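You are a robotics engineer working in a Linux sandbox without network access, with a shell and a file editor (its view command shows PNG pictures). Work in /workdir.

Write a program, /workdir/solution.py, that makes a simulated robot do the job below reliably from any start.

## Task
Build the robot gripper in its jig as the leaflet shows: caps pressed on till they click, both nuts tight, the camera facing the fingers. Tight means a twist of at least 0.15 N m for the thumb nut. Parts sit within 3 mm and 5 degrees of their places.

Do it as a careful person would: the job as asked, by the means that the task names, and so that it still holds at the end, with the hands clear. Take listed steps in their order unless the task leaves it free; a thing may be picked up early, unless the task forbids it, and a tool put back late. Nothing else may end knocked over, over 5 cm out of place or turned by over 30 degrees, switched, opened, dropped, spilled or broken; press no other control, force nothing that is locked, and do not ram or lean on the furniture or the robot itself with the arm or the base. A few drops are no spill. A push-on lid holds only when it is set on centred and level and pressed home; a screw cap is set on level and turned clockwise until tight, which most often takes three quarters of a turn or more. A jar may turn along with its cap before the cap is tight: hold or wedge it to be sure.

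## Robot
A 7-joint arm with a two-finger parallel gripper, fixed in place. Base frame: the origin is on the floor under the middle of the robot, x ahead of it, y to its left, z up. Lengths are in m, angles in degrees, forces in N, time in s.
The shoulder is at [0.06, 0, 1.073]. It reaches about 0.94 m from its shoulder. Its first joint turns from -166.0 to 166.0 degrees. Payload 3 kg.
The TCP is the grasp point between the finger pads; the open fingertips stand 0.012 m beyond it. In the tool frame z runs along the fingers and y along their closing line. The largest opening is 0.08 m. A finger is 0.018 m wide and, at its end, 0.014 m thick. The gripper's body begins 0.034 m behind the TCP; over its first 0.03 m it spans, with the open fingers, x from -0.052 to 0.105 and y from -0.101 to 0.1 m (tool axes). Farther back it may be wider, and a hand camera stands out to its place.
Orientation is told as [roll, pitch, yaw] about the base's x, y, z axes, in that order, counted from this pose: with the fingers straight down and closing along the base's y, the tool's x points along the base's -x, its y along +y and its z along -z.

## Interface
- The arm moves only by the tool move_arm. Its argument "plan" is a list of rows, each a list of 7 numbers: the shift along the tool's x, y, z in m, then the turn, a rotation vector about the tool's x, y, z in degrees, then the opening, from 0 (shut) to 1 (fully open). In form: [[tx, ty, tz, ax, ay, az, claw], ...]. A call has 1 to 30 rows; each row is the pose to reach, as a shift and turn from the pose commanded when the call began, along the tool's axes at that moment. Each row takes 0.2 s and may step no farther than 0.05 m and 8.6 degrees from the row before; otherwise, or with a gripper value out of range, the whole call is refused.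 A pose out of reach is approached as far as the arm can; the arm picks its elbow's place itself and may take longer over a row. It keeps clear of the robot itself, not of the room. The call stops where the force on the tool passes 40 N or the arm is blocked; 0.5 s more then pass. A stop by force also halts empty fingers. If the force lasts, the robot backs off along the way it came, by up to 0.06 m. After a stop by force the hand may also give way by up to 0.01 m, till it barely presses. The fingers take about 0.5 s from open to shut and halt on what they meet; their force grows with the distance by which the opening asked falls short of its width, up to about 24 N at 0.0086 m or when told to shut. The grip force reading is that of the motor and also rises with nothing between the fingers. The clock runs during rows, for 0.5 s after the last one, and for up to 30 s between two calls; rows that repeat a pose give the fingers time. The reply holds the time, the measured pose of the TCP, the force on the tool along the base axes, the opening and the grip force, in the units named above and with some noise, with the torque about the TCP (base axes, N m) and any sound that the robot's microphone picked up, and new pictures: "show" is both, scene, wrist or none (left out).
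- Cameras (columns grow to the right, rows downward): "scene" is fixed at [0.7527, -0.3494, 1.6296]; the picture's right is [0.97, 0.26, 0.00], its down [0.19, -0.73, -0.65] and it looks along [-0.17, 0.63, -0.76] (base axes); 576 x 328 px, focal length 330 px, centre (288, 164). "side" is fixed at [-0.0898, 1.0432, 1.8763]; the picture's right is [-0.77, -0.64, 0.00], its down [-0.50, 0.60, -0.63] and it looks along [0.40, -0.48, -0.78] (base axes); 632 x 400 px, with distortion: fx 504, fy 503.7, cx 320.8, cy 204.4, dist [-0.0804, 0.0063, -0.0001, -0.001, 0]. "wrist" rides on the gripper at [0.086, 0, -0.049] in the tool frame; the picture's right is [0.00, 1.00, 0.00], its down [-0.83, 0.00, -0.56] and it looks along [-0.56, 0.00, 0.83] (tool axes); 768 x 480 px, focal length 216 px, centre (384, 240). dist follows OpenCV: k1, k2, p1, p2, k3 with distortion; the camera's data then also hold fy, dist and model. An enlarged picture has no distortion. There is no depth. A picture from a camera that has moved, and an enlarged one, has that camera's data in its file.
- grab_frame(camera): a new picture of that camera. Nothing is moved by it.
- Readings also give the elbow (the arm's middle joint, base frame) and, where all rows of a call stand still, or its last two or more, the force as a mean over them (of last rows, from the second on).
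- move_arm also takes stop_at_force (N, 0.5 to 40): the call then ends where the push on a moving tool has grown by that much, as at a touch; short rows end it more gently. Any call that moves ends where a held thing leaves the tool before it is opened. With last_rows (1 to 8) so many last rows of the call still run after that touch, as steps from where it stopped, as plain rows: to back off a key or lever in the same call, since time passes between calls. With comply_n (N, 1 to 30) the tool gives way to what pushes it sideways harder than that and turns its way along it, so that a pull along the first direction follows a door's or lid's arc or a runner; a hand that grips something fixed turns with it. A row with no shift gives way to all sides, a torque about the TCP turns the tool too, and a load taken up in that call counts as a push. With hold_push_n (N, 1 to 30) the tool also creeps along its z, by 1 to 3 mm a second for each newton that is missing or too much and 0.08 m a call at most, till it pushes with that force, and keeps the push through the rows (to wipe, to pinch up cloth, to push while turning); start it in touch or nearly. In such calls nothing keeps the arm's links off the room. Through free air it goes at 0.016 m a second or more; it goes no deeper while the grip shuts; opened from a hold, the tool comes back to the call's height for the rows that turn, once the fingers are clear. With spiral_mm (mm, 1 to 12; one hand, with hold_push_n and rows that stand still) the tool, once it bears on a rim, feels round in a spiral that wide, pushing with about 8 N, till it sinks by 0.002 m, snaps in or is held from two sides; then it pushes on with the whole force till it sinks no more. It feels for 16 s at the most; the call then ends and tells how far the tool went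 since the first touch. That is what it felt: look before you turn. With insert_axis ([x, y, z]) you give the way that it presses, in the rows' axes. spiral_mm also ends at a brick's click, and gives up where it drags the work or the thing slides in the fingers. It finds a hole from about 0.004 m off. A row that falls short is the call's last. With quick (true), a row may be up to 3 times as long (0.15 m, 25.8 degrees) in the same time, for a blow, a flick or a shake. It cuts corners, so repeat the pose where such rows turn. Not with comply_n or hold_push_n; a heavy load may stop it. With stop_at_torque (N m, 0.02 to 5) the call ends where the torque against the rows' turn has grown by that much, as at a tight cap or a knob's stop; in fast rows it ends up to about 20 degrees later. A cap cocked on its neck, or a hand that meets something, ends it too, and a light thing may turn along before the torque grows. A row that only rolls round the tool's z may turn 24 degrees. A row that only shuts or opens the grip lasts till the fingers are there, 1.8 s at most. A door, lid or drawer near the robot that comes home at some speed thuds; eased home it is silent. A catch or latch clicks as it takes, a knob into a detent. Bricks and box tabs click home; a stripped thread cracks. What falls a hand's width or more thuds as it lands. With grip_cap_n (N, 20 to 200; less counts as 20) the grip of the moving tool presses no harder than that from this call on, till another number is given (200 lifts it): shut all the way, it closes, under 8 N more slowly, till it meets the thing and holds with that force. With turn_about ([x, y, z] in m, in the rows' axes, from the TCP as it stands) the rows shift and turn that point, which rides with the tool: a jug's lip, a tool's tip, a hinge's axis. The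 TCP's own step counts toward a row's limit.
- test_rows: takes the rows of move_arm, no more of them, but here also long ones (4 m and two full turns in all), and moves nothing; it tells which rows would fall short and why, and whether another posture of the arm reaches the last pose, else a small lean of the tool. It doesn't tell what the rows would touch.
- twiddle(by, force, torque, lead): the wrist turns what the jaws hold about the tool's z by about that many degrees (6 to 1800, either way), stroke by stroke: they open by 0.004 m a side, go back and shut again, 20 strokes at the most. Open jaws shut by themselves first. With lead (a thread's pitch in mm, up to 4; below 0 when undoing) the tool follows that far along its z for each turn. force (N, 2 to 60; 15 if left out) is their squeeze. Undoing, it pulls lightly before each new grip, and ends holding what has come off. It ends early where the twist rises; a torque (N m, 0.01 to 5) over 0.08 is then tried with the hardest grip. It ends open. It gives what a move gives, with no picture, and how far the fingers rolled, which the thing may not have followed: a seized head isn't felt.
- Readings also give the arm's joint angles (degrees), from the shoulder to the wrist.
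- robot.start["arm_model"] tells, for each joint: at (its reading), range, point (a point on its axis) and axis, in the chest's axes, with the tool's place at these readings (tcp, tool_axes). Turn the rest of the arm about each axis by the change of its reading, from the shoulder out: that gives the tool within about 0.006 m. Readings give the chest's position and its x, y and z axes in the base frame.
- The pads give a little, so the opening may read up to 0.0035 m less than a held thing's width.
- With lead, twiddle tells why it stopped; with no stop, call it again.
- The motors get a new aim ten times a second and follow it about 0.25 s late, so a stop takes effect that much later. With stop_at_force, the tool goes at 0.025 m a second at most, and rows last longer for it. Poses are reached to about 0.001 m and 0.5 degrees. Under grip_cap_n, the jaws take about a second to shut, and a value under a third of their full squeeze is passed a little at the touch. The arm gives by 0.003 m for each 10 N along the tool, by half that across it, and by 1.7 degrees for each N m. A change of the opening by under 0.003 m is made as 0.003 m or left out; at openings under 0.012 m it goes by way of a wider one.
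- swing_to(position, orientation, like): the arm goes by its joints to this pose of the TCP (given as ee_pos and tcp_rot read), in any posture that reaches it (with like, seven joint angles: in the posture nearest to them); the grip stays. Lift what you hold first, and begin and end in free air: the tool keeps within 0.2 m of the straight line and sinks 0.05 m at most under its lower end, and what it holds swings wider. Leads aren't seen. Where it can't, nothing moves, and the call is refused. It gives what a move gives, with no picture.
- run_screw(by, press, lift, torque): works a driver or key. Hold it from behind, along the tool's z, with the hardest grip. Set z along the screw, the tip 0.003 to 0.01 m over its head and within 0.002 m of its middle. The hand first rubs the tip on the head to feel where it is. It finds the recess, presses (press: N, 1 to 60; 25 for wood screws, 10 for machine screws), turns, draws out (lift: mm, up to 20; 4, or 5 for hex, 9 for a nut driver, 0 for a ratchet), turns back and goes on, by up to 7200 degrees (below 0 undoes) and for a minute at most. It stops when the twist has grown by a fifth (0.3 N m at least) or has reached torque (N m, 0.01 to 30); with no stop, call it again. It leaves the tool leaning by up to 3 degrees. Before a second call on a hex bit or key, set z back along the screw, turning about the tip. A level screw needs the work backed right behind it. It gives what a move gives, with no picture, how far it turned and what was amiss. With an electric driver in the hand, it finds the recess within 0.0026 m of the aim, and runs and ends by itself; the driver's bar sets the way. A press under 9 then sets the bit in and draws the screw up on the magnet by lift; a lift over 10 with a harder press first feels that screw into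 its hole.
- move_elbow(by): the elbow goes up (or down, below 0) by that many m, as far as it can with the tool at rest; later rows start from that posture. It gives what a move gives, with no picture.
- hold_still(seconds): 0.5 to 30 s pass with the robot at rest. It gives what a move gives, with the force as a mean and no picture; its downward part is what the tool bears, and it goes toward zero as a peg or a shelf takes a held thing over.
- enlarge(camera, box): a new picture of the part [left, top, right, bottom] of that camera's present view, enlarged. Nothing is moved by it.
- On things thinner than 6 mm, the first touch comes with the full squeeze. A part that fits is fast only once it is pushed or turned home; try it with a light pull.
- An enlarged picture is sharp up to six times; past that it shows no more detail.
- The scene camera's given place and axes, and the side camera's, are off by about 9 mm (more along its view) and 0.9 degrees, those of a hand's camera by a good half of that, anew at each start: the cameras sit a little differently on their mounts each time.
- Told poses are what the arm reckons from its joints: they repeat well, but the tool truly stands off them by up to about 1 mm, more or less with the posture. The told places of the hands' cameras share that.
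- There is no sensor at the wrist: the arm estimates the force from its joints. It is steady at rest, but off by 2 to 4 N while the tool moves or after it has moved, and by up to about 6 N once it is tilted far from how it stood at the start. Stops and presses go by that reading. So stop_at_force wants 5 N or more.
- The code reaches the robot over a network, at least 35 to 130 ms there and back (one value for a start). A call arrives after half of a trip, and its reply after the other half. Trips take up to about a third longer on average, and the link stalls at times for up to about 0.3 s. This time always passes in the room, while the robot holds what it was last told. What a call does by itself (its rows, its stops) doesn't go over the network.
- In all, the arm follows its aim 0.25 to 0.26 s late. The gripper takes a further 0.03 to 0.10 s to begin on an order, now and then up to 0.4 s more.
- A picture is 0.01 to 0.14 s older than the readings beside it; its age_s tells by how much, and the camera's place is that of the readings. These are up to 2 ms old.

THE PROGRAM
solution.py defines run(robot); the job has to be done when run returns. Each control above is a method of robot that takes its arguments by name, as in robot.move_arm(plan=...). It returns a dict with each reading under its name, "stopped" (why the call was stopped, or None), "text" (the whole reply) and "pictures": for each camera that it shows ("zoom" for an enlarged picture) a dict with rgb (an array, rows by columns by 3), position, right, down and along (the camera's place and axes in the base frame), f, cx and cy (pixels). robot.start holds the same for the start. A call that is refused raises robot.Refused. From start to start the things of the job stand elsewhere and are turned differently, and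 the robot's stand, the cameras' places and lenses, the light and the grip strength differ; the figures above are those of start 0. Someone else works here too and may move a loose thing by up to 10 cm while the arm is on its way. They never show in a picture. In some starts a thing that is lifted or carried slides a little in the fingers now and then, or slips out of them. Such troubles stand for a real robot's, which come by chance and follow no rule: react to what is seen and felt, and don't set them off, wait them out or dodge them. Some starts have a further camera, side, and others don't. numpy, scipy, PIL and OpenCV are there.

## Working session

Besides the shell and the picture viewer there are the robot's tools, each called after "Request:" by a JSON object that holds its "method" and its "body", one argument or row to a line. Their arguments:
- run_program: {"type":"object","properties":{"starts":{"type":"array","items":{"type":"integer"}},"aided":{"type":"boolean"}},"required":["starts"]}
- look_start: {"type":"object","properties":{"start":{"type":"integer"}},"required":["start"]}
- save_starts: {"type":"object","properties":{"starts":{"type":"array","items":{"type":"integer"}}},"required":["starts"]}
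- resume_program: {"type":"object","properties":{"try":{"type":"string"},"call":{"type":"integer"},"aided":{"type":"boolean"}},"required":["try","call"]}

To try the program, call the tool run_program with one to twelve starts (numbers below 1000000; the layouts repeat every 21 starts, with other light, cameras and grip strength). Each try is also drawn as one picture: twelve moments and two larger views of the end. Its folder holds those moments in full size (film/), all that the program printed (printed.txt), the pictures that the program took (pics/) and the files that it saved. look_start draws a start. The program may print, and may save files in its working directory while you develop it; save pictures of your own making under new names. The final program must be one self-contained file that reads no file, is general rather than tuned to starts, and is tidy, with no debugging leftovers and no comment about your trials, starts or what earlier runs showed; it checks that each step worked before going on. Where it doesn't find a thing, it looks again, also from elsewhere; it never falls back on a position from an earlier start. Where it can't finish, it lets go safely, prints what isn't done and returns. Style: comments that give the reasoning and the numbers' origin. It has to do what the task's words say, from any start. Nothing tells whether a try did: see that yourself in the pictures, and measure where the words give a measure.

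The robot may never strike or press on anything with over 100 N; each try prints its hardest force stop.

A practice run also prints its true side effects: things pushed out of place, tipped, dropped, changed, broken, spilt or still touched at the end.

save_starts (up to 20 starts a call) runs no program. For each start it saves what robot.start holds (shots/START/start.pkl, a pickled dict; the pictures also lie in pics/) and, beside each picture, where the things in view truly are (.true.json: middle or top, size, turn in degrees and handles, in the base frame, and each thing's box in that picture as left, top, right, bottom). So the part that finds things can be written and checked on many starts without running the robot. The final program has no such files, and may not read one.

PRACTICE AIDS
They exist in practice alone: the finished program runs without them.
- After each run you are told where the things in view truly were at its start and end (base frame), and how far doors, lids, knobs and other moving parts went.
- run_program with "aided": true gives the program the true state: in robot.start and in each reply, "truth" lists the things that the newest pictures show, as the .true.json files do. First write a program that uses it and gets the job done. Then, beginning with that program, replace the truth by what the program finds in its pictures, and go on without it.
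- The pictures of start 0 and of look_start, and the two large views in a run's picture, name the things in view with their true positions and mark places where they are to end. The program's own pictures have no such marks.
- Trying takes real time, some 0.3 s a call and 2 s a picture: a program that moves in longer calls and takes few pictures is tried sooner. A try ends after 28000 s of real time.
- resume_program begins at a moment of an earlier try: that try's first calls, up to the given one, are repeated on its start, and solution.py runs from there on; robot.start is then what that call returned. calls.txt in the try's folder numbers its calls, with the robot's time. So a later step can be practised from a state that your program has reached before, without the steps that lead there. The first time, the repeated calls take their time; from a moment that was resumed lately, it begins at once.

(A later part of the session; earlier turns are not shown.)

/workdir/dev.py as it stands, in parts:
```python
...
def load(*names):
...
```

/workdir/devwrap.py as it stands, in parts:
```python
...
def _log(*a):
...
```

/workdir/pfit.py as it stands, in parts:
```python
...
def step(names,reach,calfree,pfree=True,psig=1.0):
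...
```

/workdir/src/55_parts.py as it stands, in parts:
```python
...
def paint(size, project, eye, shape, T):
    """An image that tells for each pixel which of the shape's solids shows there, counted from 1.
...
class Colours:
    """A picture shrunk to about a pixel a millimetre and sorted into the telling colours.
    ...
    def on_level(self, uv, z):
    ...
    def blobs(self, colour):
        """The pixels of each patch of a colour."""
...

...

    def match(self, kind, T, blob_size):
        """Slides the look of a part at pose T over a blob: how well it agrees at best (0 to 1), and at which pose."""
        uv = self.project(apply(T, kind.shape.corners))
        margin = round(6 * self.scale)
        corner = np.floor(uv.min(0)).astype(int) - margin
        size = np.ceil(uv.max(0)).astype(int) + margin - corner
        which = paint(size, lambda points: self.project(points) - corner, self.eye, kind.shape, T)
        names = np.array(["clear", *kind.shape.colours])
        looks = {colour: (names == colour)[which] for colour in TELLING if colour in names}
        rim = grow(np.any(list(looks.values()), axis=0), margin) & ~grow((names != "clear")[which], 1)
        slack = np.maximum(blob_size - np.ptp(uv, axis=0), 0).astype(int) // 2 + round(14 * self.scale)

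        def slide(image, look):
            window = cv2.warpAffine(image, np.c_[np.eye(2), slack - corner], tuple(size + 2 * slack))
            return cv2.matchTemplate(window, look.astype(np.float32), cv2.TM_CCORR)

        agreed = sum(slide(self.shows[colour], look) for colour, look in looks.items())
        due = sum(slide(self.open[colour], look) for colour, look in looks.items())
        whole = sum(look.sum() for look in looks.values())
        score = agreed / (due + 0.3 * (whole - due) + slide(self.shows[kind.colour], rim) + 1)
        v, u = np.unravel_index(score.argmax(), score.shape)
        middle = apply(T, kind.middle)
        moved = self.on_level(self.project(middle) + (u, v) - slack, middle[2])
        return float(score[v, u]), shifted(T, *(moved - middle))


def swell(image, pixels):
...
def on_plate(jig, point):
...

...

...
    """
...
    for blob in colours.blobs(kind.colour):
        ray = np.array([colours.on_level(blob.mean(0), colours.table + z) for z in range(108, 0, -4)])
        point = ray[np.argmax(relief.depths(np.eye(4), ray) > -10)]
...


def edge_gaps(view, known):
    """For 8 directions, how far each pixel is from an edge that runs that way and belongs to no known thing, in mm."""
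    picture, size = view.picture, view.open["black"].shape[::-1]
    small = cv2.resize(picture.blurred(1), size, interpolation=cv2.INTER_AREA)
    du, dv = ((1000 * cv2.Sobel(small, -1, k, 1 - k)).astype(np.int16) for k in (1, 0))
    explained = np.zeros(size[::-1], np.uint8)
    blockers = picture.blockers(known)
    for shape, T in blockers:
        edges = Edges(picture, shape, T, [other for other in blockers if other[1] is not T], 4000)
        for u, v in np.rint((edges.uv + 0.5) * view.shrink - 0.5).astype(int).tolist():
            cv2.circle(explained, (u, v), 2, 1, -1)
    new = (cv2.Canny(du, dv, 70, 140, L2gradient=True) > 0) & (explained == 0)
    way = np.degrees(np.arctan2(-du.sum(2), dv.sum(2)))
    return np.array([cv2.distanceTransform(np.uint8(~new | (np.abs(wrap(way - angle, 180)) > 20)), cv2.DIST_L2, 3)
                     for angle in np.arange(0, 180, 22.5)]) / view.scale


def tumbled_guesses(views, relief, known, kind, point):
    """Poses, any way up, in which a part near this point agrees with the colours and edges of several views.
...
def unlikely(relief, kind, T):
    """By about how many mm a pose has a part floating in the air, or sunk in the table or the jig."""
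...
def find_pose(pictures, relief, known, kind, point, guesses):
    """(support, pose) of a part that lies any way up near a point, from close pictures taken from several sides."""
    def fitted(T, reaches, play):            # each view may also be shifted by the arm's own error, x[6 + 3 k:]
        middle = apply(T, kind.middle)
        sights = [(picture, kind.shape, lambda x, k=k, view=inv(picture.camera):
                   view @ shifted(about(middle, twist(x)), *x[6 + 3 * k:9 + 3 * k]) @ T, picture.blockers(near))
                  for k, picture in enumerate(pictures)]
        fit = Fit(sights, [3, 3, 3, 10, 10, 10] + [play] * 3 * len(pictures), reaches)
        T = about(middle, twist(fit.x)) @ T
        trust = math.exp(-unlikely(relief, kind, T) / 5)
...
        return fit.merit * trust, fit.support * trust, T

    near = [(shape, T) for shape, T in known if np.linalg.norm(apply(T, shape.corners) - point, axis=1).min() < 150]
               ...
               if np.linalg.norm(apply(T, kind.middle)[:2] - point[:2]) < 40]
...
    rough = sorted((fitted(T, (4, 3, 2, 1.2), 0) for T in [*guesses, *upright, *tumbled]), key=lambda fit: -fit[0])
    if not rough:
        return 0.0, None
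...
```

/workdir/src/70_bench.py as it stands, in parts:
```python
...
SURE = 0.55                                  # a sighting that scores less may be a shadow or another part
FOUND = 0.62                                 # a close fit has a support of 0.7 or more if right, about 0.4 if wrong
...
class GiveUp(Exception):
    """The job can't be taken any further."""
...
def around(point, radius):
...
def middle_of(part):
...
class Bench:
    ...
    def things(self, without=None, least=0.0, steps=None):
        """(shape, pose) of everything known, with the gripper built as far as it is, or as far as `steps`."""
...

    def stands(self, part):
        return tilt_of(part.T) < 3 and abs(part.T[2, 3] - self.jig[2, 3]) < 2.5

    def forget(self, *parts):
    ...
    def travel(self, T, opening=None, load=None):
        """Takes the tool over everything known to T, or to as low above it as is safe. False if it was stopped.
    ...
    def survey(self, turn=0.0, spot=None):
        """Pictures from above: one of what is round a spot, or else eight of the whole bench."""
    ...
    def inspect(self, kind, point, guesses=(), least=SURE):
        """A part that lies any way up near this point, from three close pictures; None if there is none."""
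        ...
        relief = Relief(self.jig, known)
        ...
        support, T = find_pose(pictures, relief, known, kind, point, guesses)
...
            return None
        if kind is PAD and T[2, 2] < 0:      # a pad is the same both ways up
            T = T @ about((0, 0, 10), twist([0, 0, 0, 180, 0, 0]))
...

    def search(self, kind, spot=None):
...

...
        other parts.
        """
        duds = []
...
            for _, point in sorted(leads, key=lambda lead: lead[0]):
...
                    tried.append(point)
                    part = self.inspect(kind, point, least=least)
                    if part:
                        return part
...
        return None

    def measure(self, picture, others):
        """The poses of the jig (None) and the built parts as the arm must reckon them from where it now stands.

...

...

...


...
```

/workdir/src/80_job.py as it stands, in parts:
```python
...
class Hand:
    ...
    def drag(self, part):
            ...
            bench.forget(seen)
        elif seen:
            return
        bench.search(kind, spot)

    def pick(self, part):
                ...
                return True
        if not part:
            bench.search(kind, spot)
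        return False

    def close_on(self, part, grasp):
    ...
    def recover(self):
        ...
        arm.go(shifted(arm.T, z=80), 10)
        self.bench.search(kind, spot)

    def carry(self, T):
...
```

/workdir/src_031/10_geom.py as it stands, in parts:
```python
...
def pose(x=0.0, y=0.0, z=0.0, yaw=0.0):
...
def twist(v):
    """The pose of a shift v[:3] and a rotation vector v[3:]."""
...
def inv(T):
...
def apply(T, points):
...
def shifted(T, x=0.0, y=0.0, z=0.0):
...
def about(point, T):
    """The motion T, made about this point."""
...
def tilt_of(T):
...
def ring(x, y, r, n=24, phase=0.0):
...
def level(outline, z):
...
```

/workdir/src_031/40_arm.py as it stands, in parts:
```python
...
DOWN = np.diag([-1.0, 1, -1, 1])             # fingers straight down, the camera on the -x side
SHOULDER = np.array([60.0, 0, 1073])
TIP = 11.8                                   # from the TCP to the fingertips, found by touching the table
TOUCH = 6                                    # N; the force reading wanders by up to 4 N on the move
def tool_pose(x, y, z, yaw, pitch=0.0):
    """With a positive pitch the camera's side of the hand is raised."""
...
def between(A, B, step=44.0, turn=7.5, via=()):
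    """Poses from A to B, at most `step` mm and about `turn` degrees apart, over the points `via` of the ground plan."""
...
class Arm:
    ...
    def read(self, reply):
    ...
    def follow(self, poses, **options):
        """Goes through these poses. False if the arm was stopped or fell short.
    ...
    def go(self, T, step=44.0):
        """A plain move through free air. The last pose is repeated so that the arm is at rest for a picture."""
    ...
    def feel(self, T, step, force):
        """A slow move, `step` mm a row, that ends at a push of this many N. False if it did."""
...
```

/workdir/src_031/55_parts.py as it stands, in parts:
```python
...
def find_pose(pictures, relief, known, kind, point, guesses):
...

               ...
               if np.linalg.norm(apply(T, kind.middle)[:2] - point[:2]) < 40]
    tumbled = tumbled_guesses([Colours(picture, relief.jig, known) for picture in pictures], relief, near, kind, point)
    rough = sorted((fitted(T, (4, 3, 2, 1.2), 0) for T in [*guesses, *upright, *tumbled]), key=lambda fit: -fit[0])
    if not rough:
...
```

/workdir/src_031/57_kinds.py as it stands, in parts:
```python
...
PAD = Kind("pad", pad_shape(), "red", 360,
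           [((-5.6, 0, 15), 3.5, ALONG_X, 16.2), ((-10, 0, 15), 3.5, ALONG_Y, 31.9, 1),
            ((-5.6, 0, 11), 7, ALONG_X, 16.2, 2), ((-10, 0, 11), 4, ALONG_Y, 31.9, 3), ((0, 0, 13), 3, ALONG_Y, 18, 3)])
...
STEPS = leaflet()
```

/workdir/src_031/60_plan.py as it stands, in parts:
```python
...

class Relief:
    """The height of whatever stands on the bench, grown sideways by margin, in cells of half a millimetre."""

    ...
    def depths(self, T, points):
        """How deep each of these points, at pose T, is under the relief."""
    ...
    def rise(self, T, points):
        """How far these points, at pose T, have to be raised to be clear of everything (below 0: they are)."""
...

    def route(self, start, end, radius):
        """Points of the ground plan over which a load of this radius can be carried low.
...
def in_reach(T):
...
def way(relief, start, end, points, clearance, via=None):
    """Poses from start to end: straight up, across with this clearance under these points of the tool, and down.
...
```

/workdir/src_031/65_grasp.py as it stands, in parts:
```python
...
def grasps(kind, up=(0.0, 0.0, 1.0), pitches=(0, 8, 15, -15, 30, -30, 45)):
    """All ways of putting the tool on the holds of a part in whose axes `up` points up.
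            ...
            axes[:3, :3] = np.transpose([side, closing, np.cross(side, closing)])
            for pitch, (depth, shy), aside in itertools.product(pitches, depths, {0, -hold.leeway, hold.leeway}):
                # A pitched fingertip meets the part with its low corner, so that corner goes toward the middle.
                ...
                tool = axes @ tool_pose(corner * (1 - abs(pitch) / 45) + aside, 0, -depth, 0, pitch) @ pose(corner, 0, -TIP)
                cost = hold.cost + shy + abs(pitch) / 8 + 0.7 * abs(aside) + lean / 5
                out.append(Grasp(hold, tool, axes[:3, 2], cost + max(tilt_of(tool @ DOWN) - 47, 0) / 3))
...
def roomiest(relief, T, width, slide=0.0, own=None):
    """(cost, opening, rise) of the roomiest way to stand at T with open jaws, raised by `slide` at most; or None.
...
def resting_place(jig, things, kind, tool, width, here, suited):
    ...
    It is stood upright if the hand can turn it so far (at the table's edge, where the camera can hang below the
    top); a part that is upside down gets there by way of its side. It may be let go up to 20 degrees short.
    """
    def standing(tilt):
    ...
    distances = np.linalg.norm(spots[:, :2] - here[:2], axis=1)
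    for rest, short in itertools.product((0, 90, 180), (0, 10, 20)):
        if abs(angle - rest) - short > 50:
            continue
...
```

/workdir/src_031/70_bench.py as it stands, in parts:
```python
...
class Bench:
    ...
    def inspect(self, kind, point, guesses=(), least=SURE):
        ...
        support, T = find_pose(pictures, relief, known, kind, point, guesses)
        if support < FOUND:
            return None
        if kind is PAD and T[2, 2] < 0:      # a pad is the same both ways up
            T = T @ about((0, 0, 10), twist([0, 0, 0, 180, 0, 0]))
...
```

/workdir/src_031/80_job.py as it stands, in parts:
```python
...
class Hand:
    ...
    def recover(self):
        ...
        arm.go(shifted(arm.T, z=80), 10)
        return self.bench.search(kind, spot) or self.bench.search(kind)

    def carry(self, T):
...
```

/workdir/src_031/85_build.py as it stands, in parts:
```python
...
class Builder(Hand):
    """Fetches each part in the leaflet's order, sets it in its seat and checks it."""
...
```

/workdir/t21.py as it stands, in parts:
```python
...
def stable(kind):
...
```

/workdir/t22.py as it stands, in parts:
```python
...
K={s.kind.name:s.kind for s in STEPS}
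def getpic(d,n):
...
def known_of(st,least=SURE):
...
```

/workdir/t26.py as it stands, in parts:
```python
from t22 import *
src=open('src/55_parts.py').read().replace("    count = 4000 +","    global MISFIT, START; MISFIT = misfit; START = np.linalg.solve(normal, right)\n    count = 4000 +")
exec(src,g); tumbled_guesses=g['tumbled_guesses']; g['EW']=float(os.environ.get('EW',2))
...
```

```bash
cd /workdir && python - <<'EOF'
p='src/55_parts.py'; s=open(p).read()
s=s.replace('''    def match(self, kind, T, blob_size):''','''    def share(self, kind, T):
        """How much of a part at this pose shows its colour; where that can't be told, a third is taken on trust."""
        which = paint(self.open[kind.colour].shape[::-1], self.project, self.eye, kind.shape, T)
        look = (np.array(["", *kind.shape.colours]) == kind.colour)[which]
        return (self.shows[kind.colour] + (1 - self.open[kind.colour]) / 3)[look].sum() / max(look.sum(), 1)

    def match(self, kind, T, blob_size):''')
s=s.replace('''def edge_gaps(view, known):''','''def find_leads(picture, relief, known, kind):
    """(doubt, point) for the patches of a part's colour that nothing known accounts for.

    Shadows and lettering, of which the jig has many, are mostly thinner than the smallest part.
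    """
    colours, leads = Colours(picture, relief.jig, known), []
    girths = cv2.distanceTransform(np.uint8(swell(colours.shows[kind.colour], 1)), cv2.DIST_L2, 3) / colours.scale
    for blob in colours.blobs(kind.colour):
        ray = np.array([colours.on_level(blob.mean(0), colours.table + z) for z in range(108, 0, -4)])
        point = ray[np.argmax(relief.depths(np.eye(4), ray) > -10)]
        odd = abs(math.log(len(blob) / colours.scale ** 2 / kind.area) - 0.3)        # its sides show too
        if odd < 2.3:
            thin = max(8.5 - girths[blob[:, 1], blob[:, 0]].max(), 0)
            leads.append((odd + thin / 1.5 + on_plate(relief.jig, point), point))
    return leads


def edge_gaps(view, known):''')
s=s.replace('''        trust = math.exp(-unlikely(relief, kind, T) / 5)
''','''        trust = math.exp(-unlikely(relief, kind, T) / 5)
        if all(np.linalg.norm(apply(guess, kind.middle) - middle) > 8 for guess in guesses):
            trust *= min(np.mean([view.share(kind, T) for view in views]) / 0.6, 1)
''')
s=s.replace('''    tumbled = tumbled_guesses([Colours(picture, relief.jig, known) for picture in pictures], relief, near, kind, point)
''','''    views = [Colours(picture, relief.jig, known) for picture in pictures]
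    tumbled = tumbled_guesses(views, relief, near, kind, point)
''')
open(p,'w').write(s)
p='src/70_bench.py'; s=open(p).read()
old=s[s.index('    def search(self, kind, spot=None):'):s.index('    def measure(self')]
new='''    def search(self, kind, spot=None):
        """Finds a part that has fallen or been moved; None if it isn't found.

        It looks round a spot and over the whole bench, from three sides; the last time also at what was taken for
        other parts.
        """
        duds = []
        for (turn, least), area in itertools.product(((0, SURE), (75, SURE), (-75, 1.0)),
                                                     [None] if spot is None else [spot, None]):
            known = self.things(least=least)
            relief, tried = Relief(self.jig, known), []
            leads = [(doubt + (0 if spot is None else min(np.linalg.norm((point - spot)[:2]) / 150, 1.5))
                      + sum(np.linalg.norm(point - dud) < 20 for dud in duds), point)
                     for picture in self.survey(turn, area) for doubt, point in find_leads(picture, relief, known, kind)]
            for _, point in sorted(leads, key=lambda lead: lead[0]):
                if len(tried) < 2 and all(np.linalg.norm(point - other) > 25 for other in tried):
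                    tried.append(point)
                    part = self.inspect(kind, point, least=least)
                    if part:
                        return part
            duds += tried
        return None

'''
s=s.replace(old,new)
s=s.replace('''        if support < FOUND:
            return None
        if kind is PAD''','''        if support < (FOUND if guesses or kind.period else 0.78):        # a small round shape fits many things a little
            return None
        if kind is PAD''')
open(p,'w').write(s)
p='src/80_job.py'; s=open(p).read()
s=s.replace("        return self.bench.search(kind, spot) or self.bench.search(kind)\n","        self.bench.search(kind, spot)\n")
open(p,'w').write(s)
EOF
cat > t34.py <<'EOF'
"""rank of leads in logged searches"""
from t22 import *
for d in sorted(glob.glob('runs/03[01]_*')):
    L=open(d+'/log.txt',errors='ignore').read().split('\n'); cur=None
    for l in L:
        m=re.match(r'\[(\d+) \d+\] > search ([a-z ]+?) *(\[([^\]]*)\])?$',l)
        if m: cur=[m[2],[],True,np.array(m[4].split(),float) if m[4] else None]
        elif cur and '> inspect' in l: cur[2]=False
        elif cur and cur[2] and 'look f=' in l: cur[1].append(int(l[1:].split()[0]))
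        elif cur and '< search' in l:
            kind=K[cur[0]]; m=re.search(r'1\.00 \[([^\]]*)\]',l); res=np.array(m[1].split(),float)[:3] if m else None
            leads=[]
            for n in cur[1]:
                p,st=getpic(d,n); jig=st['jig']; kn=known_of(st)
                for db,pt in find_leads(p,Relief(jig,kn),kn,kind):
                    pt=apply(inv(jig),pt); leads.append((db+(0 if cur[3] is None else min(np.linalg.norm((pt-cur[3])[:2])/150,1.5)),pt))
            leads.sort(key=lambda a:a[0])
            ok=res is not None and leads and np.linalg.norm((leads[0][1]-res)[:2])<kind.radius+10
            if not ok or cur[0]=='cap': print(d[5:],cur[0],cur[1][0],'OK' if ok else res,'; '.join('%.1f (%d,%d)'%(a,*b[:2]) for a,b in leads[:4]),flush=True)
            cur=None
EOF
python t34.py
```

```text
030_start8 frame 55 None 1.2 (-31,-30)
030_start8 frame 105 None 1.3 (-23,-33); 1.3 (-32,-31); 1.6 (-32,2); 2.1 (-10,4)
031_start19 cap 360 OK 0.5 (219,-146); 2.7 (13,-65); 7.0 (49,19); 8.1 (44,24)
031_start19 cap 380 OK 0.0 (209,-149); 3.4 (12,-66); 5.5 (49,17); 6.0 (86,-84)
031_start19 cap 400 OK 0.1 (208,-136); 3.4 (12,-66); 3.5 (344,101); 5.6 (49,17)
031_start19 cap 426 [  1.3 -61.   64.6] 0.0 (344,107); 0.1 (347,107); 1.9 (58,63); 2.2 (-22,59)
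031_start21 pad 43 [259.6  55.4   0.6] 1.2 (230,39); 1.5 (269,61); 7.0 (100,-164)
031_start24 cap 298 [62.1 53.8 20.7] 1.3 (216,66); 2.6 (55,79); 2.9 (46,15); 3.8 (-23,96)
031_start24 cap 347 OK 0.2 (127,69); 1.1 (216,66); 2.4 (54,78); 2.7 (51,-1)
031_start24 cap 391 [-19.5  54.4  21.2] 3.8 (-232,250)
031_start24 cap 419 [334.  274.6  93.7] 0.0 (219,64); 0.0 (216,65); 0.4 (215,62); 0.7 (224,65)
031_start30 cap 276 OK 0.5 (126,213); 2.5 (-13,47); 2.5 (-28,67); 2.9 (-270,240)
031_start30 cap 314 OK 0.1 (336,155); 4.0 (48,125); 4.1 (62,65); 4.5 (44,13)
031_start30 cap 361 OK 0.3 (114,-155); 3.0 (16,-63); 4.8 (-2,-103); 4.9 (-7,-96)
031_start30 cap 407 OK 0.1 (479,-129); 2.6 (91,128); 6.6 (238,-87); 6.8 (430,-92)
031_start35 cap 406 OK 0.2 (149,62); 2.1 (59,62); 2.6 (286,229); 3.4 (44,20)
031_start38 cap 299 [58.1 37.7 77.4] 0.6 (112,39); 3.1 (11,-67); 3.3 (45,16); 3.6 (61,54)
031_start38 cap 310 [58.2 38.  77.2] 0.6 (112,39); 3.1 (46,16); 3.1 (11,-66); 3.9 (61,55)
031_start38 cap 328 OK 0.6 (112,39); 2.7 (11,-66); 3.3 (46,18); 4.2 (60,56)
031_start38 cap 380 OK 0.2 (210,35); 2.6 (15,-67); 2.8 (44,20); 3.3 (61,58)
031_start38 cap 399 OK 0.3 (273,-37); 2.9 (15,-67); 3.1 (43,20); 3.5 (62,58)
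031_start38 cap 421 OK 0.1 (453,-129); 2.5 (93,-15); 4.9 (94,129); 5.8 (129,54)
031_start38 cap 486 OK 0.5 (352,-144); 3.0 (66,51); 3.7 (14,-65); 3.8 (50,0)
031_start38 cap 507 OK 0.1 (389,-138); 3.1 (67,52); 3.5 (49,2); 5.0 (86,-62)
031_start38 cap 546 OK 0.1 (448,-137); 2.3 (93,-14); 5.0 (93,131); 5.9 (130,54)
```

```bash
cd /workdir && python - <<'EOF'
p='src/70_bench.py'; s=open(p).read()
s=s.replace('''    def stands(self, part):''','''    def lacks(self, kind):
        """Are fewer parts of this kind known for sure than are still to be fitted?"""
        return (sum(part.kind is kind and part.score > SURE for part in self.loose)
                < sum(step.kind is kind and step not in self.built for step in STEPS))

    def stands(self, part):''')
open(p,'w').write(s)
p='src/80_job.py'; s=open(p).read()
s=s.replace('''        elif seen:
            return
        bench.search(kind, spot)
''','''        if bench.lacks(kind):
            bench.search(kind, spot)
''')
s=s.replace('''        if not part:
            bench.search(kind, spot)
        return False
''','''        if not part and bench.lacks(kind):
            bench.search(kind, spot)
        return False
''')
open(p,'w').write(s)
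EOF
W=250 ./lg.sh 031_start29 305 400 | grep -aE '\] [<>] |HELD|STOP' | grep -avE 'measure|< refit|confirm|next_part|inspect|search|find_pose' | cut -c1-250
```

```text
[308 1646] < recover -> blue finger 1.00 [-371.4 -35.9 6.7 25.5 90.4]
[308 1647] > pick blue finger 1.00 [-371.4 -35.9 6.7 25.5 90.4]
[314 1664] < close_on blue finger 1.00 [-372.1 -36.5 7. 23.4 89.7] grasp(hold (14.6, 50, 5) w10 tool [ 9.1 51.8 5. -108.1] lean 90 open 20.0 cost 18.2 turn None) -> True
[314 1664] < pick blue finger 1.00 [-371.4 -35.9 6.7 25.5 90.4] -> True
[314 1664] > put_down
[314 1688] < resting_place blue finger -> ([-302.7 -14.5 8. -38.2 90. ], 20.00, 0.00)
[316 1723] HELD blue finger (14.6, 50, 5) [-0.06 0.03 -0.2 0.04 0.13 -0.08]
[316 1723] < look_at_held -> .
[327 1766] < put_down -> None
[327 1766] > pick blue finger 1.00 [-301.9 -14.9 6.7 -38.3 90. ]
[334 1791] < close_on blue finger 1.00 [-302. -14.6 7. -39. 89.8] grasp(hold (14.6, 50, 5) w10 tool [ 9.1 51.8 5. -108.1] lean 90 open 20.0 cost 17.8 turn None) -> True
[334 1791] < pick blue finger 1.00 [-301.9 -14.9 6.7 -38.3 90. ] -> True
[334 1791] > put_down
[334 1815] < resting_place blue finger -> ([-302.7 -14.5 8. -38.2 90. ], 20.00, 0.00)
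[336 1841] HELD blue finger (14.6, 50, 5) [ 0.07 0. -0.41 0.01 0.42 -0.16]
[336 1841] < look_at_held -> .
[347 1880] < put_down -> None
[347 1880] > pick blue finger 1.00 [-302.4 -14.9 6.7 -38.2 90. ]
[354 1899] < close_on blue finger 1.00 [-303. -14.5 6.8 -38.4 89.9] grasp(hold (14.6, 50, 5) w10 tool [ 9.1 51.8 5. -108.1] lean 90 open 20.0 cost 17.8 turn None) -> True
[354 1899] < pick blue finger 1.00 [-302.4 -14.9 6.7 -38.2 90. ] -> True
[354 1899] > put_down
[354 1945] < resting_place blue finger -> ([-302.7 -14.5 8. -38.2 90. ], 20.00, 0.00)
[356 1982] HELD blue finger (14.6, 50, 5) [-0.01 0.01 0.03 -0.14 0.05 -0.14]
[356 1982] < look_at_held -> .
[367 2018] < put_down -> None
[367 2019] > pick blue finger 1.00 [-303.2 -14.9 6.7 -38.3 89.9]
[374 2037] < close_on blue finger 1.00 [-304. -14.5 7.1 -38.4 89.8] grasp(hold (14.6, 50, 5) w10 tool [ 9.1 51.8 5. -108.1] lean 90 open 20.0 cost 17.8 turn None) -> True
[374 2037] < pick blue finger 1.00 [-303.2 -14.9 6.7 -38.3 89.9] -> True
[374 2037] > put_down
[374 2060] < resting_place blue finger -> ([-302.7 -14.5 8. -38.2 90. ], 20.00, 0.00)
[376 2093] HELD blue finger (14.6, 50, 5) [-0.03 0.01 0.01 -0.07 0.16 -0.03]
[376 2093] < look_at_held -> .
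[387 2130] < put_down -> None
[387 2131] > pick blue finger 1.00 [-302.7 -13.6 6.5 -38.8 89.9]
[394 2146] < close_on blue finger 1.00 [-303.3 -13.4 6.8 -39. 89.9] grasp(hold (14.6, 50, 5) w10 tool [ 9.1 51.8 5. -108.1] lean 90 open 20.0 cost 17.8 turn None) -> True
[394 2146] < pick blue finger 1.00 [-302.7 -13.6 6.5 -38.8 89.9] -> True
[394 2146] > put_down
[394 2169] < resting_place blue finger -> ([-302.7 -14.5 8. -38.2 90. ], 20.00, 0.00)
[396 2195] HELD blue finger (14.6, 50, 5) [ 0.01 0.02 -0.22 -0.19 0.03 -0.07]
[396 2195] < look_at_held -> .
```

```bash
cd /workdir && cat > t35.py <<'EOF'
from t22 import *
st0=pickle.load(open('shots/0/start.pkl','rb')); m=st0['arm_model']
print({k:(v if k!='joints' else len(v)) for k,v in m.items()} if isinstance(m,dict) else m)
J=m['joints']
def fk(q):
    T=np.eye(4); pts=[]
    for j,a in zip(J,q):
        p=1000*np.array(j['point']); ax=np.array(j['axis'],float)
        pts.append((apply(T,p)+(0,0,1073),T[:3,:3]@ax)); T=T@about(p,twist([0,0,0,*(ax*(a-j['at']))]))
    return pts,apply(T,1000*np.array(m['tcp']))+(0,0,1073)
if __name__=='__main__':
    p,st=getpic('runs/031_start38',380); jig=st['jig']
    pts,tcp=fk([-84,-83,114,106,41,45,-98]); print(tcp)
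    for q,ax in pts: print(apply(inv(jig),q).round(),(jig[:3,:3].T@ax).round(2))
    for s,T in known_of(st)[:5]: print(apply(inv(jig)@T,s.corners).min(0).round(),apply(inv(jig)@T,s.corners).max(0).round())
EOF
python t35.py; ls runs/031_start38/film | head -20; cat t21.py
```

```text
{'at': [59.52, -26.52, 36.26, 149.0, 18.99, 54.48, 81.58], 'range': [[-164.0, 164.0], [-99.0, 99.0], [-164.0, 164.0], [6.0, 174.0], [-164.0, 164.0], [-33.0, 179.0], [-209.0, 119.0]], 'point': [[0.06, 0.0, 0.0], [0.06, 0.0, 0.0], [-0.0116, -0.1216, 0.2828], [-0.0234, -0.0455, 0.3125], [0.0029, 0.3123, 0.1526], [0.0029, 0.3123, 0.1526], [0.0159, 0.3992, 0.0455]], 'axis': [[0.0, 0.0, 1.0], [-0.8618, 0.5072, 0.0], [-0.2265, -0.3847, 0.8948], [-0.9634, -0.047, -0.264], [0.1201, 0.8045, -0.5816], [-0.989, 0.1482, 0.0008], [-0.0009, -0.0008, -1.0]], 'slides': [False, False, False, False, False, False, False], 'tcp': [0.0158, 0.3991, -0.0545], 'tool_axes': [[-1.0, 0.0019, 0.0009], [0.0019, 1.0, -0.0008], [-0.0009, -0.0008, -1.0]]}
00_0s.png
01_53s.png
02_109s.png
03_195s.png
04_323s.png
05_507s.png
06_838s.png
07_1052s.png
08_1319s.png
09_1627s.png
10_2057s.png
11_2508s.png
"""plan-only: every kind in every resting attitude -> chain of regrasps until upright"""
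from dev import *
import cv2
g=load('00','10','20','30','40','50','55','57','60','65','70'); globals().update({k:v for k,v in g.items() if not k.startswith('__')})
st=pickle.load(open(sorted(glob.glob('runs/030_start9/s*.pkl'))[int(sys.argv[1])],'rb'))
K={s.kind.name:s.kind for s in STEPS}; jig=st['jig']
def stable(kind):
    C=kind.shape.corners; h=ConvexHull(C); cm=kind.body[kind.shape.contains(kind.body,0.01)]
    lat=np.mgrid[-90:90:1.5,-90:110:1.5,.7:60:1.5].reshape(3,-1).T; cm=lat[kind.shape.contains(lat)].mean(0)
    out=[]
    for s,e in zip(h.simplices,h.equations):
        p=cm-(cm@e[:3]+e[3])*e[:3]; A=C[s]; b=np.linalg.lstsq(np.r_[A.T,np.ones((1,3))],np.r_[p,1],rcond=None)[0]
        if b.min()>-1e-6 and all(e[:3]@o<0.97 and not(kind.period<360 and abs(e[2]-o[2])<.15) for o in out): out.append(e[:3])
    return out
rng=np.random.default_rng(1)
for name in sys.argv[2:] or K:
    kind=K[name]; step=next(s for s in STEPS if s.kind is kind); before=STEPS[:STEPS.index(step)]
    th=[(JIG,jig)]+[(FIXTURES[k][0],T) for k,T in st['fixtures']]+[(s.kind.shape,jig@s.seat) for s in before]
    suited=suited_grasps(Relief(jig,th),step)
    th+=[(K[n].shape,T) for s,n,T in st['loose'] if n!=name and not any(b.kind.name==n for b in before)]
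    allth=th+[(s.kind.shape,jig@s.seat) for s in STEPS]; relief=Relief(jig,th)
    for n in stable(kind):
        R=np.eye(4); R[:3,:3]=Rotation.align_vectors([[0,0,-1]],[n])[0].as_matrix(); R=shifted(R,z=-apply(R,kind.shape.corners)[:,2].min())
        for trial in range(2):
            while 1:
                T=jig@pose(rng.uniform(-350,350),rng.uniform(-120,150),0,rng.uniform(0,360))@R
                if Relief(jig,th,10).rise(T,kind.body)<.5: break
            out=[]; t0=time.process_time()
            for it in range(5):
                gr=best_grasp(relief,kind,T,suited) if tilt_of(T)<25 else None
                if gr: out.append('OK'); break
                gr=best_grasp(relief,kind,T,grasps(kind,tuple(T[2,:3].round(2))))
                if not gr: out.append('NOGRASP'+(' drag' if drag_plan(jig,th,kind,T) else '')); break
                pl=resting_place(jig,allth,kind,gr.tool,gr.hold.width,apply(T,kind.middle),suited)
                if not pl: out.append('lean %.0f NOPLACE'%tilt_of(gr.tool@DOWN)); break
                U=pl[0]; a=tilt_of(U); out.append('h%d lean %.0f->%.0f'%(kind.holds.index(gr.hold),tilt_of(gr.tool@DOWN),a))
                l=lean_of(U); T=about(apply(U,kind.middle),twist([0,0,0,*(l/max(a,1e-6)*(90*round(a/90)-a))]))@U; T=shifted(T,z=jig[2,3]-apply(T,kind.shape.corners)[:,2].min())
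            print(name,'down',n.round(2),'tilt %.0f'%tilt_of(R),out,'%.0fs'%(time.process_time()-t0),flush=True)Traceback (most recent call last):
  File "/workdir/t35.py", line 4, in <module>
    J=m['joints']
      ~^^^^^^^^^^
KeyError: 'joints'
```

```bash
cd /workdir && sed -i "s/^J=m\['joints'\]/J=[dict(point=p,axis=a,at=t) for p,a,t in zip(m['point'],m['axis'],m['at'])]/; /^print({k/d" t35.py && python t35.py
```

```text
[613.24 267.62 778.45]
[   3. -543.  337.] [0. 0. 1.]
[   3. -543.  337.] [0.63 0.78 0.  ]
[-241. -346.  376.] [-0.77  0.62  0.12]
[-197. -285.  342.] [-0.34 -0.25 -0.91]
[ 33. -11. 181.] [ 0.73  0.54 -0.42]
[ 33. -11. 181.] [-0.65  0.34 -0.68]
[136.  54. 115.] [ 0.67 -0.16 -0.72]
[ -84. -101.    0.] [ 84. 149.  63.]
[-222.  253.    5.] [202. 415. 263.]
[243. 246.   5.] [466. 415. 263.]
[-557.  267.    0.] [-357.  467.  132.]
[-440.  -20.    0.] [-370.   19.   22.]
```

View /workdir/runs/031_start38/film/07_1052s.png

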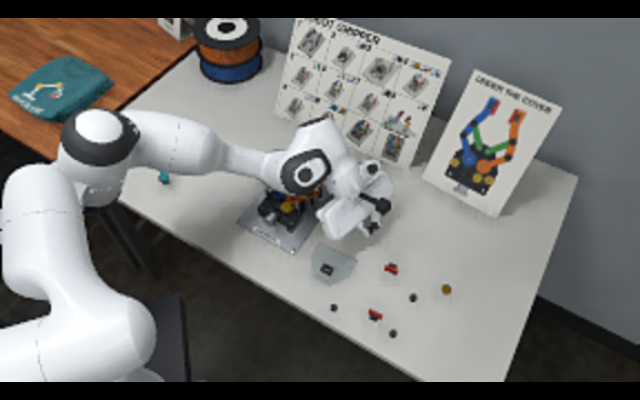

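```bash
cd /workdir && sed -n 1,94p src/10_geom.py | grep -n -A8 'def ring\|def level\|def lean_of\|def shifted' | head -60; grep -n 'rise(' src/6*.py src/7*.py src/8*.py | cut -c1-170
```

```text
32:def shifted(T, x=0.0, y=0.0, z=0.0):
33-    return pose(x, y, z) @ T
34-
35-
36-def about(point, T):
37-    """The motion T, made about this point."""
38-    return pose(*point) @ T @ pose(*-np.asarray(point))
39-
40-
--
53:def lean_of(T):
54-    """The level rotation vector that takes the vertical to the z axis of T."""
55-    axis = np.cross([0, 0, 1], T[:3, 2])
56-    return axis / max(np.linalg.norm(axis), 1e-9) * tilt_of(T)
57-
58-
59-def heading(angle):
60-    return np.array([math.cos(math.radians(angle)), math.sin(math.radians(angle))])
61-
--
67:def ring(x, y, r, n=24, phase=0.0):
68-    a = np.radians(phase + np.arange(n) * 360.0 / n)
69-    return np.c_[x + r * np.cos(a), y + r * np.sin(a)]
70-
71-
72-def rect(x0, x1, y0, y1):
73-    return np.array([[x0, y0], [x1, y0], [x1, y1], [x0, y1]], float)
74-
75-
--
88:def level(outline, z):
89-    return np.c_[outline, np.full(len(outline), float(z))]
90-
91-
92-def prism(outline, z0, z1):
93-    return np.r_[level(outline, z0), level(outline, z1)]
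94-
src/60_plan.py:23:    def rise(self, T, points):
src/60_plan.py:110:        need = np.array([T[2, 3] + relief.rise(T, points) + clearance for T in path])
src/65_grasp.py:44:        rise = max(relief.rise(T, points), 0.0)
src/65_grasp.py:112:            if edge < room or free.rise(T, kind.body[::3]) > 0.5:
src/65_grasp.py:118:                cost += 2.5 * (crowd.rise(T, kind.body[::3]) > 0.5)      # it might be in another part's way
src/65_grasp.py:141:                if in_reach(tool) and own.rise(tool, hand) < 4 and wide.rise(tool, hand) < -1.5:
src/65_grasp.py:149:                    or any(wide.rise(shifted(T, *stage), kind.body) > 1.5 for stage in stages)):
src/65_grasp.py:152:                               and all(wide.rise(shifted(tool, *stage), hand) < -1.5 for stage in stages)), (0, None))
src/70_bench.py:78:        start, end = (shifted(U, z=max(relief.rise(U, points) + 12, 0)) for U in (arm.T, T))
src/70_bench.py:200:        top = point + (0, 0, relief.rise(pose(*point), skin(-40, 40, -40, 40, 0, 4)) + kind.shape.corners[:, 2].max())
src/80_job.py:40:                          and Relief(bench.jig, [(other.kind.shape, other.T)]).rise(part.T @ grasp.tool, hand) > 0]
```

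```bash
cd /workdir && python - <<'EOF'
p='src/60_plan.py'; s=open(p).read()
s=s.replace('''class Relief:
    """The height''','''# The forearm's end, in the tool's axes if the shoulder lies toward x: its joint is 88 mm off the tool's axis, and
# its housing is some 110 mm thick and stands out by 130 mm to the side.
FOREARM = np.concatenate([level(ring(0, 0, r, 120, -96)[:65], z)
                          for r, z in ((110, -157), (155, -157), (185, -207), (155, -257))])


class Relief:
    """The height''')
s=s.replace('''    def route(self, start, end, radius):''','''    def arm_rise(self, T, points):
        """The same for points of the hand, together with the forearm, which comes low when the hand leans."""
        if tilt_of(T @ DOWN) < 15:
            return self.rise(T, points)
        x, y, _ = apply(inv(T), SHOULDER)
        return max(self.rise(T, points), self.rise(T @ pose(yaw=math.degrees(math.atan2(y, x))), FOREARM))

    def route(self, start, end, radius):''')
s=s.replace("T[2, 3] + relief.rise(T, points) + clearance","T[2, 3] + relief.arm_rise(T, points) + clearance")
open(p,'w').write(s)
p='src/65_grasp.py'; s=open(p).read()
s=s.replace("rise = max(relief.rise(T, points), 0.0)","rise = max(relief.arm_rise(T, points), 0.0)")
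s=s.replace("and wide.rise(tool, hand) < -1.5:","and wide.arm_rise(tool, hand) < -1.5:")
s=s.replace("all(wide.rise(shifted(tool, *stage), hand) < -1.5 for stage in stages)), (0, None))","all(wide.arm_rise(shifted(tool, *stage), hand) < -1.5 for stage in stages)), (0, None))")
s=s.replace('''    top); a part that is upside down gets there by way of its side. It may be let go up to 20 degrees short.
''','''    top); a part that is upside down gets there by way of its side. It may be let go short of that, and then falls
    the rest of the way.
''')
s=s.replace('''    for rest, short in itertools.product((0, 90, 180), (0, 10, 20)):
''','''    for rest, short in [(0, 0), (0, 10), (0, 20), (0, 32), (0, 44), *itertools.product((90, 180), (0, 10, 20))]:
''')
open(p,'w').write(s)
p='src/70_bench.py'; s=open(p).read()
s=s.replace("z=max(relief.rise(U, points) + 12, 0)","z=max(relief.arm_rise(U, points) + 12, 0)")
open(p,'w').write(s)
EOF
(timeout 550 python t21.py 3 "blue finger" "guide link" > v/t21a.txt 2>&1 &) ; timeout 550 python t21.py 3 "orange gear link" cap nut pinion servo > v/t21b.txt 2>&1; cat v/t21a.txt v/t21b.txt
```

```text
blue finger down [-0.   -0.09  1.  ] tilt 175 ['h2 lean 130->90', 'h2 lean 45->0', 'OK'] 3s
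blue finger down [-0.   -0.09  1.  ] tilt 175 ['h0 lean 145->110', 'h2 lean 45->0', 'OK'] 28s
blue finger down [-0.98  0.21 -0.  ] tilt 90 ['h4 lean 90->90', 'h4 lean 90->90', 'h4 lean 90->90', 'h4 lean 90->90', 'h4 lean 90->90'] 241s
```

```bash
cd /workdir && python - <<'EOF'
p='src/65_grasp.py'; s=open(p).read()
old=s[s.index("            for pitch, (depth, shy), aside in itertools.product"):s.index("                cost = hold.cost + shy")]
new='''            for pitch, (depth, shy), aside in itertools.product(pitches, depths, {0, -hold.leeway, hold.leeway, 6, 8}):
                if abs(aside) > hold.leeway and (pitch < 45 or up[2] > 0.98):
                    continue
                # A pitched fingertip meets the part with its low corner, so that corner goes toward the middle.
                corner = math.copysign(8.8, pitch)
                tool = axes @ tool_pose(corner * (1 - abs(pitch) / 45) + aside, 0, -depth, 0, pitch) @ pose(corner, 0, -TIP)
'''
s=s.replace(old,new); open(p,'w').write(s)
EOF
cat > t36.py <<'EOF'
"""list the feasible grasps on a bare table for each resting attitude"""
import sys; names=sys.argv[1:]; sys.argv=['','3','']
src=open('t21.py').read(); exec(src[:src.index('rng=')])
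relief=Relief(jig,[])
for name in names or K:
    kind=K[name]
    for n in stable(kind):
        R=np.eye(4); R[:3,:3]=Rotation.align_vectors([[0,0,-1]],[n])[0].as_matrix(); R=shifted(R,z=-apply(R,kind.shape.corners)[:,2].min())
        if tilt_of(R)<20: continue
        best={}; t0=time.process_time(); gs=grasps(kind,tuple(R[2,:3].round(2)))
        for gr in gs:
            for yaw in (0,120,240):
                T=jig@pose(200,0,0,yaw)@R
                if in_reach(T@gr.tool):
                    r=roomiest(relief,T@gr.tool,gr.hold.width,own=(kind.shape,gr.tool))
                    k=kind.holds.index(gr.hold)
                    if r and gr.cost+r[0]<best.get(k,(99,))[0]: best[k]=(gr.cost+r[0],tilt_of(gr.tool@DOWN))
                    break
        print(name,n.round(2),'tilt %.0f'%tilt_of(R),len(gs),{k:'c%.1f l%.0f'%v for k,v in best.items()},'%.0fs'%(time.process_time()-t0),flush=True)
EOF
timeout 550 python t36.py "blue finger" "guide link" "orange gear link" pad nut pinion servo cap camera cover frame
```

```text
blue finger [-0.   -0.09  1.  ] tilt 175 552 {0: 'c37.4 l145', 1: 'c35.4 l130', 2: 'c37.2 l130'} 1s
blue finger [-0.98  0.21 -0.  ] tilt 90 276 {3: 'c19.2 l45', 4: 'c17.4 l90'} 0s
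blue finger [ 0.95 -0.31 -0.  ] tilt 90 276 {4: 'c17.4 l90'} 0s
guide link [ 0.  1. -0.] tilt 90 966 {0: 'c11.8 l45', 2: 'c18.3 l90', 3: 'c10.8 l45'} 1s
guide link [ 0. -1. -0.] tilt 90 966 {0: 'c12.0 l45', 2: 'c18.3 l90', 3: 'c11.1 l45'} 1s
guide link [-0.12 -0.02  0.99] tilt 173 2760 {0: 'c38.8 l143', 1: 'c34.6 l128', 3: 'c40.1 l134'} 3s
orange gear link [0.23 0.95 0.19] tilt 101 828 {2: 'c21.2 l90'} 4s
orange gear link [-0.05 -0.63  0.77] tilt 141 1104 {} 2s
orange gear link [ 0.23 -0.95  0.19] tilt 101 828 {2: 'c21.0 l90'} 4s
orange gear link [0.11 0.86 0.49] tilt 120 828 {} 3s
orange gear link [ 0.11 -0.86  0.49] tilt 120 828 {} 3s
orange gear link [-0.05  0.63  0.77] tilt 141 1104 {} 2s
orange gear link [-1. -0. -0.] tilt 90 966 {1: 'c7.3 l45', 2: 'c29.2 l90'} 5s
orange gear link [-0.12 -0.02  0.99] tilt 173 2622 {1: 'c34.6 l128'} 5s
pad [ 0.51 -0.63  0.59] tilt 126 0 {} 0s
pad [ 0.51  0.63 -0.59] tilt 54 0 {} 0s
pad [ 0.51 -0.63 -0.59] tilt 54 0 {} 0s
pad [0.51 0.63 0.59] tilt 126 0 {} 0s
pad [-1.  0. -0.] tilt 90 414 {1: 'c10.7 l45', 3: 'c12.7 l45', 4: 'c10.4 l45'} 0s
pad [ 0.57 -0.82  0.  ] tilt 90 0 {} 0s
pad [1. 0. 0.] tilt 90 414 {1: 'c7.1 l45', 3: 'c9.1 l45'} 0s
pad [0.57 0.82 0.  ] tilt 90 0 {} 0s
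pad [ 0. -0.  1.] tilt 180 690 {0: 'c37.6 l135', 1: 'c39.1 l135', 2: 'c38.9 l135', 3: 'c39.0 l135', 4: 'c46.1 l135'} 1s
pad [-0.59  0.    0.81] tilt 144 414 {1: 'c26.5 l99', 3: 'c27.1 l99', 4: 'c26.6 l99'} 1s
pad [-0.59  0.   -0.81] tilt 36 414 {1: 'c1.5 l36', 3: 'c3.5 l36', 4: 'c8.8 l51'} 1s
nut [ 0.92 -0.38  0.  ] tilt 90 690 {0: 'c7.3 l45'} 0s
nut [-0.1  -0.78 -0.62] tilt 52 828 {0: 'c1.8 l44'} 1s
nut [ 0. -0.  1.] tilt 180 2484 {0: 'c37.6 l135'} 2s
pinion [-0.62 -0.62  0.48] tilt 118 1656 {1: 'c19.4 l74'} 3s
pinion [-0.71 -0.71 -0.  ] tilt 90 1104 {0: 'c14.9 l45', 1: 'c10.6 l45'} 3s
pinion [-0.  0.  1.] tilt 180 4968 {1: 'c38.0 l135'} 8s
servo [-0.  1. -0.] tilt 90 330 {0: 'c7.2 l45', 1: 'c13.2 l45', 3: 'c7.2 l45'} 0s
servo [-0. -1. -0.] tilt 90 330 {1: 'c13.6 l45', 3: 'c7.6 l45'} 0s
servo [-0.97  0.   -0.23] tilt 77 138 {2: 'c4.3 l47'} 0s
servo [-0.82 -0.    0.57] tilt 124 138 {2: 'c17.2 l80'} 0s
servo [-0.41  0.    0.91] tilt 156 468 {2: 'c27.5 l111'} 0s
servo [ 0.84 -0.    0.55] tilt 123 138 {2: 'c16.5 l78'} 0s
servo [ 0.97 -0.   -0.23] tilt 77 138 {2: 'c4.3 l47'} 0s
cap [ 0.99 -0.13  0.  ] tilt 90 690 {0: 'c7.8 l45'} 0s
cap [ 0. -0.  1.] tilt 180 2484 {0: 'c36.9 l135'} 1s
camera [ 0.52  0.83 -0.21] tilt 78 0 {} 0s
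camera [ 0.07  0.82 -0.57] tilt 55 138 {0: 'c1.9 l47'} 0s
camera [0.71 0.71 0.  ] tilt 90 0 {} 0s
camera [-0.71  0.71  0.  ] tilt 90 0 {} 0s
camera [-0.34  0.83  0.44] tilt 116 138 {0: 'c25.0 l88'} 0s
camera [0.34 0.83 0.44] tilt 116 138 {0: 'c24.9 l88'} 0s
camera [0.   0.49 0.87] tilt 151 138 {0: 'c25.2 l106'} 0s
camera [-0.52  0.83 -0.21] tilt 78 0 {} 0s
camera [-0.22  0.82 -0.53] tilt 58 138 {0: 'c5.5 l49'} 0s
camera [ 0. -1.  0.] tilt 90 138 {0: 'c7.8 l45'} 0s
camera [ 0.8  -0.   -0.59] tilt 54 138 {1: 'c3.0 l46'} 0s
camera [-1. -0.  0.] tilt 90 138 {1: 'c7.8 l45'} 0s
camera [-0.8  -0.   -0.59] tilt 54 138 {1: 'c3.2 l46'} 0s
camera [1. 0. 0.] tilt 90 138 {1: 'c7.6 l45'} 0s
camera [0. 1. 0.] tilt 90 138 {0: 'c5.7 l45'} 0s
camera [-0. -0.  1.] tilt 180 276 {0: 'c35.5 l135', 1: 'c37.5 l135'} 0s
cover [ 0.   -0.27  0.96] tilt 164 276 {} 0s
cover [-0. -1.  0.] tilt 90 138 {0: 'c12.1 l45'} 0s
cover [-0.  1. -0.] tilt 90 138 {0: 'c11.9 l45'} 0s
cover [-1.  0.  0.] tilt 90 138 {1: 'c13.0 l45'} 0s
cover [0.82 0.57 0.  ] tilt 90 0 {} 0s
cover [ 1. -0. -0.] tilt 90 138 {1: 'c12.8 l45'} 0s
cover [-0.82  0.57  0.  ] tilt 90 0 {} 0s
frame [ 0.99 -0.    0.1 ] tilt 96 276 {} 2s
frame [-0.57 -0.82  0.  ] tilt 90 0 {} 0s
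frame [ 0.57 -0.82 -0.  ] tilt 90 0 {} 0s
frame [ 0.48 -0.61  0.63] tilt 129 0 {} 0s
frame [0.79 0.51 0.34] tilt 110 138 {} 0s
frame [-0.99 -0.    0.1 ] tilt 96 276 {} 2s
frame [-0.62 -0.61  0.49] tilt 119 0 {} 0s
frame [-0.79  0.51  0.34] tilt 110 138 {} 0s
frame [ 0.   -0.42  0.91] tilt 155 552 {} 4s
frame [-0.    0.98  0.2 ] tilt 102 276 {1: 'c14.3 l57'} 2s
frame [-0.    0.17  0.98] tilt 170 552 {1: 'c41.9 l125'} 3s
frame [-0. -1.  0.] tilt 90 276 {0: 'c7.9 l45'} 2s
```

```bash
cd /workdir && cat > probes/push.py <<'EOF'


# ---- practice probe: push a part that lies on its edge over
def _b(s):
    bench, arm = s.bench, s.arm
    part = next(p for p in bench.loose if tilt_of(p.T) > 60)
    for step, depth in ((2, 3.5), (12, 3.5), (30, 3.5)):
        kind = part.kind
        way_ = -part.T[:2, 2] / np.linalg.norm(part.T[:2, 2]); yaw = math.degrees(math.atan2(way_[1], way_[0]))
        mid = middle_of(part); body = apply(part.T, kind.shape.points)
        F = pose(*mid[:2], 0, yaw); loc = apply(inv(F), body); near = loc[np.abs(loc[:, 1]) < 15]
        top = near[:, 2].max(); back = near[:, 0].min()
        _log('PUSH', step, 'top', top - bench.jig[2, 3], 'back', back)
        tool = next(T for T in (tool_pose(*apply(F, (back - 14, 0, top - depth + TIP)), yaw + f) for f in (0, 180)) if in_reach(T))
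        bench.travel(shifted(tool, z=30), 0)
        arm.feel(tool, 3, TOUCH)
        arm.look(around(mid, 70))
        arm.follow(between(tool, shifted(tool, *(way_ * 30)), step) + [shifted(tool, *(way_ * 30))])
        arm.go(shifted(arm.T, z=50), 10)
        bench.forget(part)
        part = bench.search(kind, mid)
        if tilt_of(part.T) < 30: break
    raise GiveUp('probe')
Builder.build = _b
EOF
ls runs/031_start29/p30*.pkl runs/031_start29/p31[0-2].pkl; sed -n '308,312p' runs/031_start29/calls.txt | cut -c1-120; python mk.py 99 031_start29 311 p311 +probes/push.py
```

```text
runs/031_start29/p302.pkl
runs/031_start29/p304.pkl
runs/031_start29/p306.pkl
runs/031_start29/p308.pkl
runs/031_start29/p310.pkl
308 772.8 s enlarge
309 788.8 s move_arm
310 789.2 s enlarge
311 792.5 s move_arm
312 796.0 s move_armTraceback (most recent call last):
  File "/workdir/mk.py", line 8, in <module>
    st=pickle.load(open(f'{d}/{a[4]}.pkl' if len(a)>4 else f'{d}/s{int(a[3]):03d}.pkl','rb'))
                   ~~~~^^^^^^^^^^^^^^^^^^^^^^^^^^^^^^^^^^^^^^^^^^^^^^^^^^^^^^^^^^^^^^^^^^^^^
FileNotFoundError: [Errno 2] No such file or directory: '/workdir/runs/031_start29/p311.pkl'
```

```bash
cd /workdir && python mk.py 99 031_start29 310 p310 +probes/push.py
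```

```text
2194 lines
```

Request:
{"method": "resume_program", "body": {
  "try": "031_start29",
  "call": 310
}}

```text
start 29: the program ran to its end; ended at 914 s after 41 calls; force stops 0; side effects: none; picture: runs/032_start29/film.png
truly, at the start (base frame, m): gripper frame middle [0.592, 0.105, 0.764], turned 134.0 degrees; servo middle [0.441, 0.213, 0.76], turned -119.0 degrees; pinion middle [0.45, -0.057, 0.744], turned 134.0 degrees; gear link middle [0.681, 0.345, 0.748], turned 99.0 degrees; guide link middle [0.748, -0.135, 0.748], turned 97.0 degrees; finger middle [0.531, 0.311, 0.743], turned 177.0 degrees; finger pad middle [0.429, -0.224, 0.745], turned 80.0 degrees; gear link middle [0.494, -0.332, 0.748], turned 47.0 degrees; guide link middle [0.539, -0.208, 0.748], turned -1.0 degrees; finger middle [0.709, -0.213, 0.743], turned 101.0 degrees; finger pad middle [0.614, -0.229, 0.745], turned -83.0 degrees; cover middle [0.618, -0.391, 0.745], turned -90.0 degrees; wrist camera middle [0.643, 0.239, 0.753], turned 115.0 degrees; pin cap middle [0.748, -0.367, 0.741], turned 87.0 degrees; pin cap middle [0.463, -0.105, 0.741], turned -131.0 degrees; pin cap middle [0.679, -0.309, 0.741], turned -58.0 degrees
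truly, at the end (base frame, m): gripper frame middle [0.567, -0.09, 0.796], turned -90.0 degrees; servo middle [0.555, -0.098, 0.774], turned -90.0 degrees; pinion middle [0.555, -0.108, 0.798], turned 88.0 degrees; gear link middle [0.601, -0.059, 0.802], turned 41.0 degrees; guide link middle [0.64, -0.063, 0.802], turned 41.0 degrees; finger middle [0.606, 0.287, 0.751], turned -73.0 degrees; finger pad middle [0.429, -0.224, 0.745], turned 80.0 degrees; gear link middle [0.602, -0.122, 0.802], turned -39.0 degrees; guide link middle [0.64, -0.118, 0.802], turned -39.0 degrees; finger middle [0.674, -0.133, 0.807], turned -90.0 degrees; finger pad middle [0.614, -0.229, 0.745], turned -83.0 degrees; cover middle [0.618, -0.391, 0.745], turned -90.0 degrees; wrist camera middle [0.644, 0.186, 0.747], turned -21.0 degrees; pin cap middle [0.748, -0.367, 0.741], turned 87.0 degrees; pin cap middle [0.463, -0.105, 0.741], turned -131.0 degrees; pin cap middle [0.679, -0.309, 0.741], turned -58.0 degrees
Stopped: probe
Not done: left finger, cap of the right gear link, cap of the right guide link, cap of the left gear link, cap of the left guide link, right pad, left pad, cover, right nut, left nut, camera
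built 8 calls 351 real 726 s cpu 24
```

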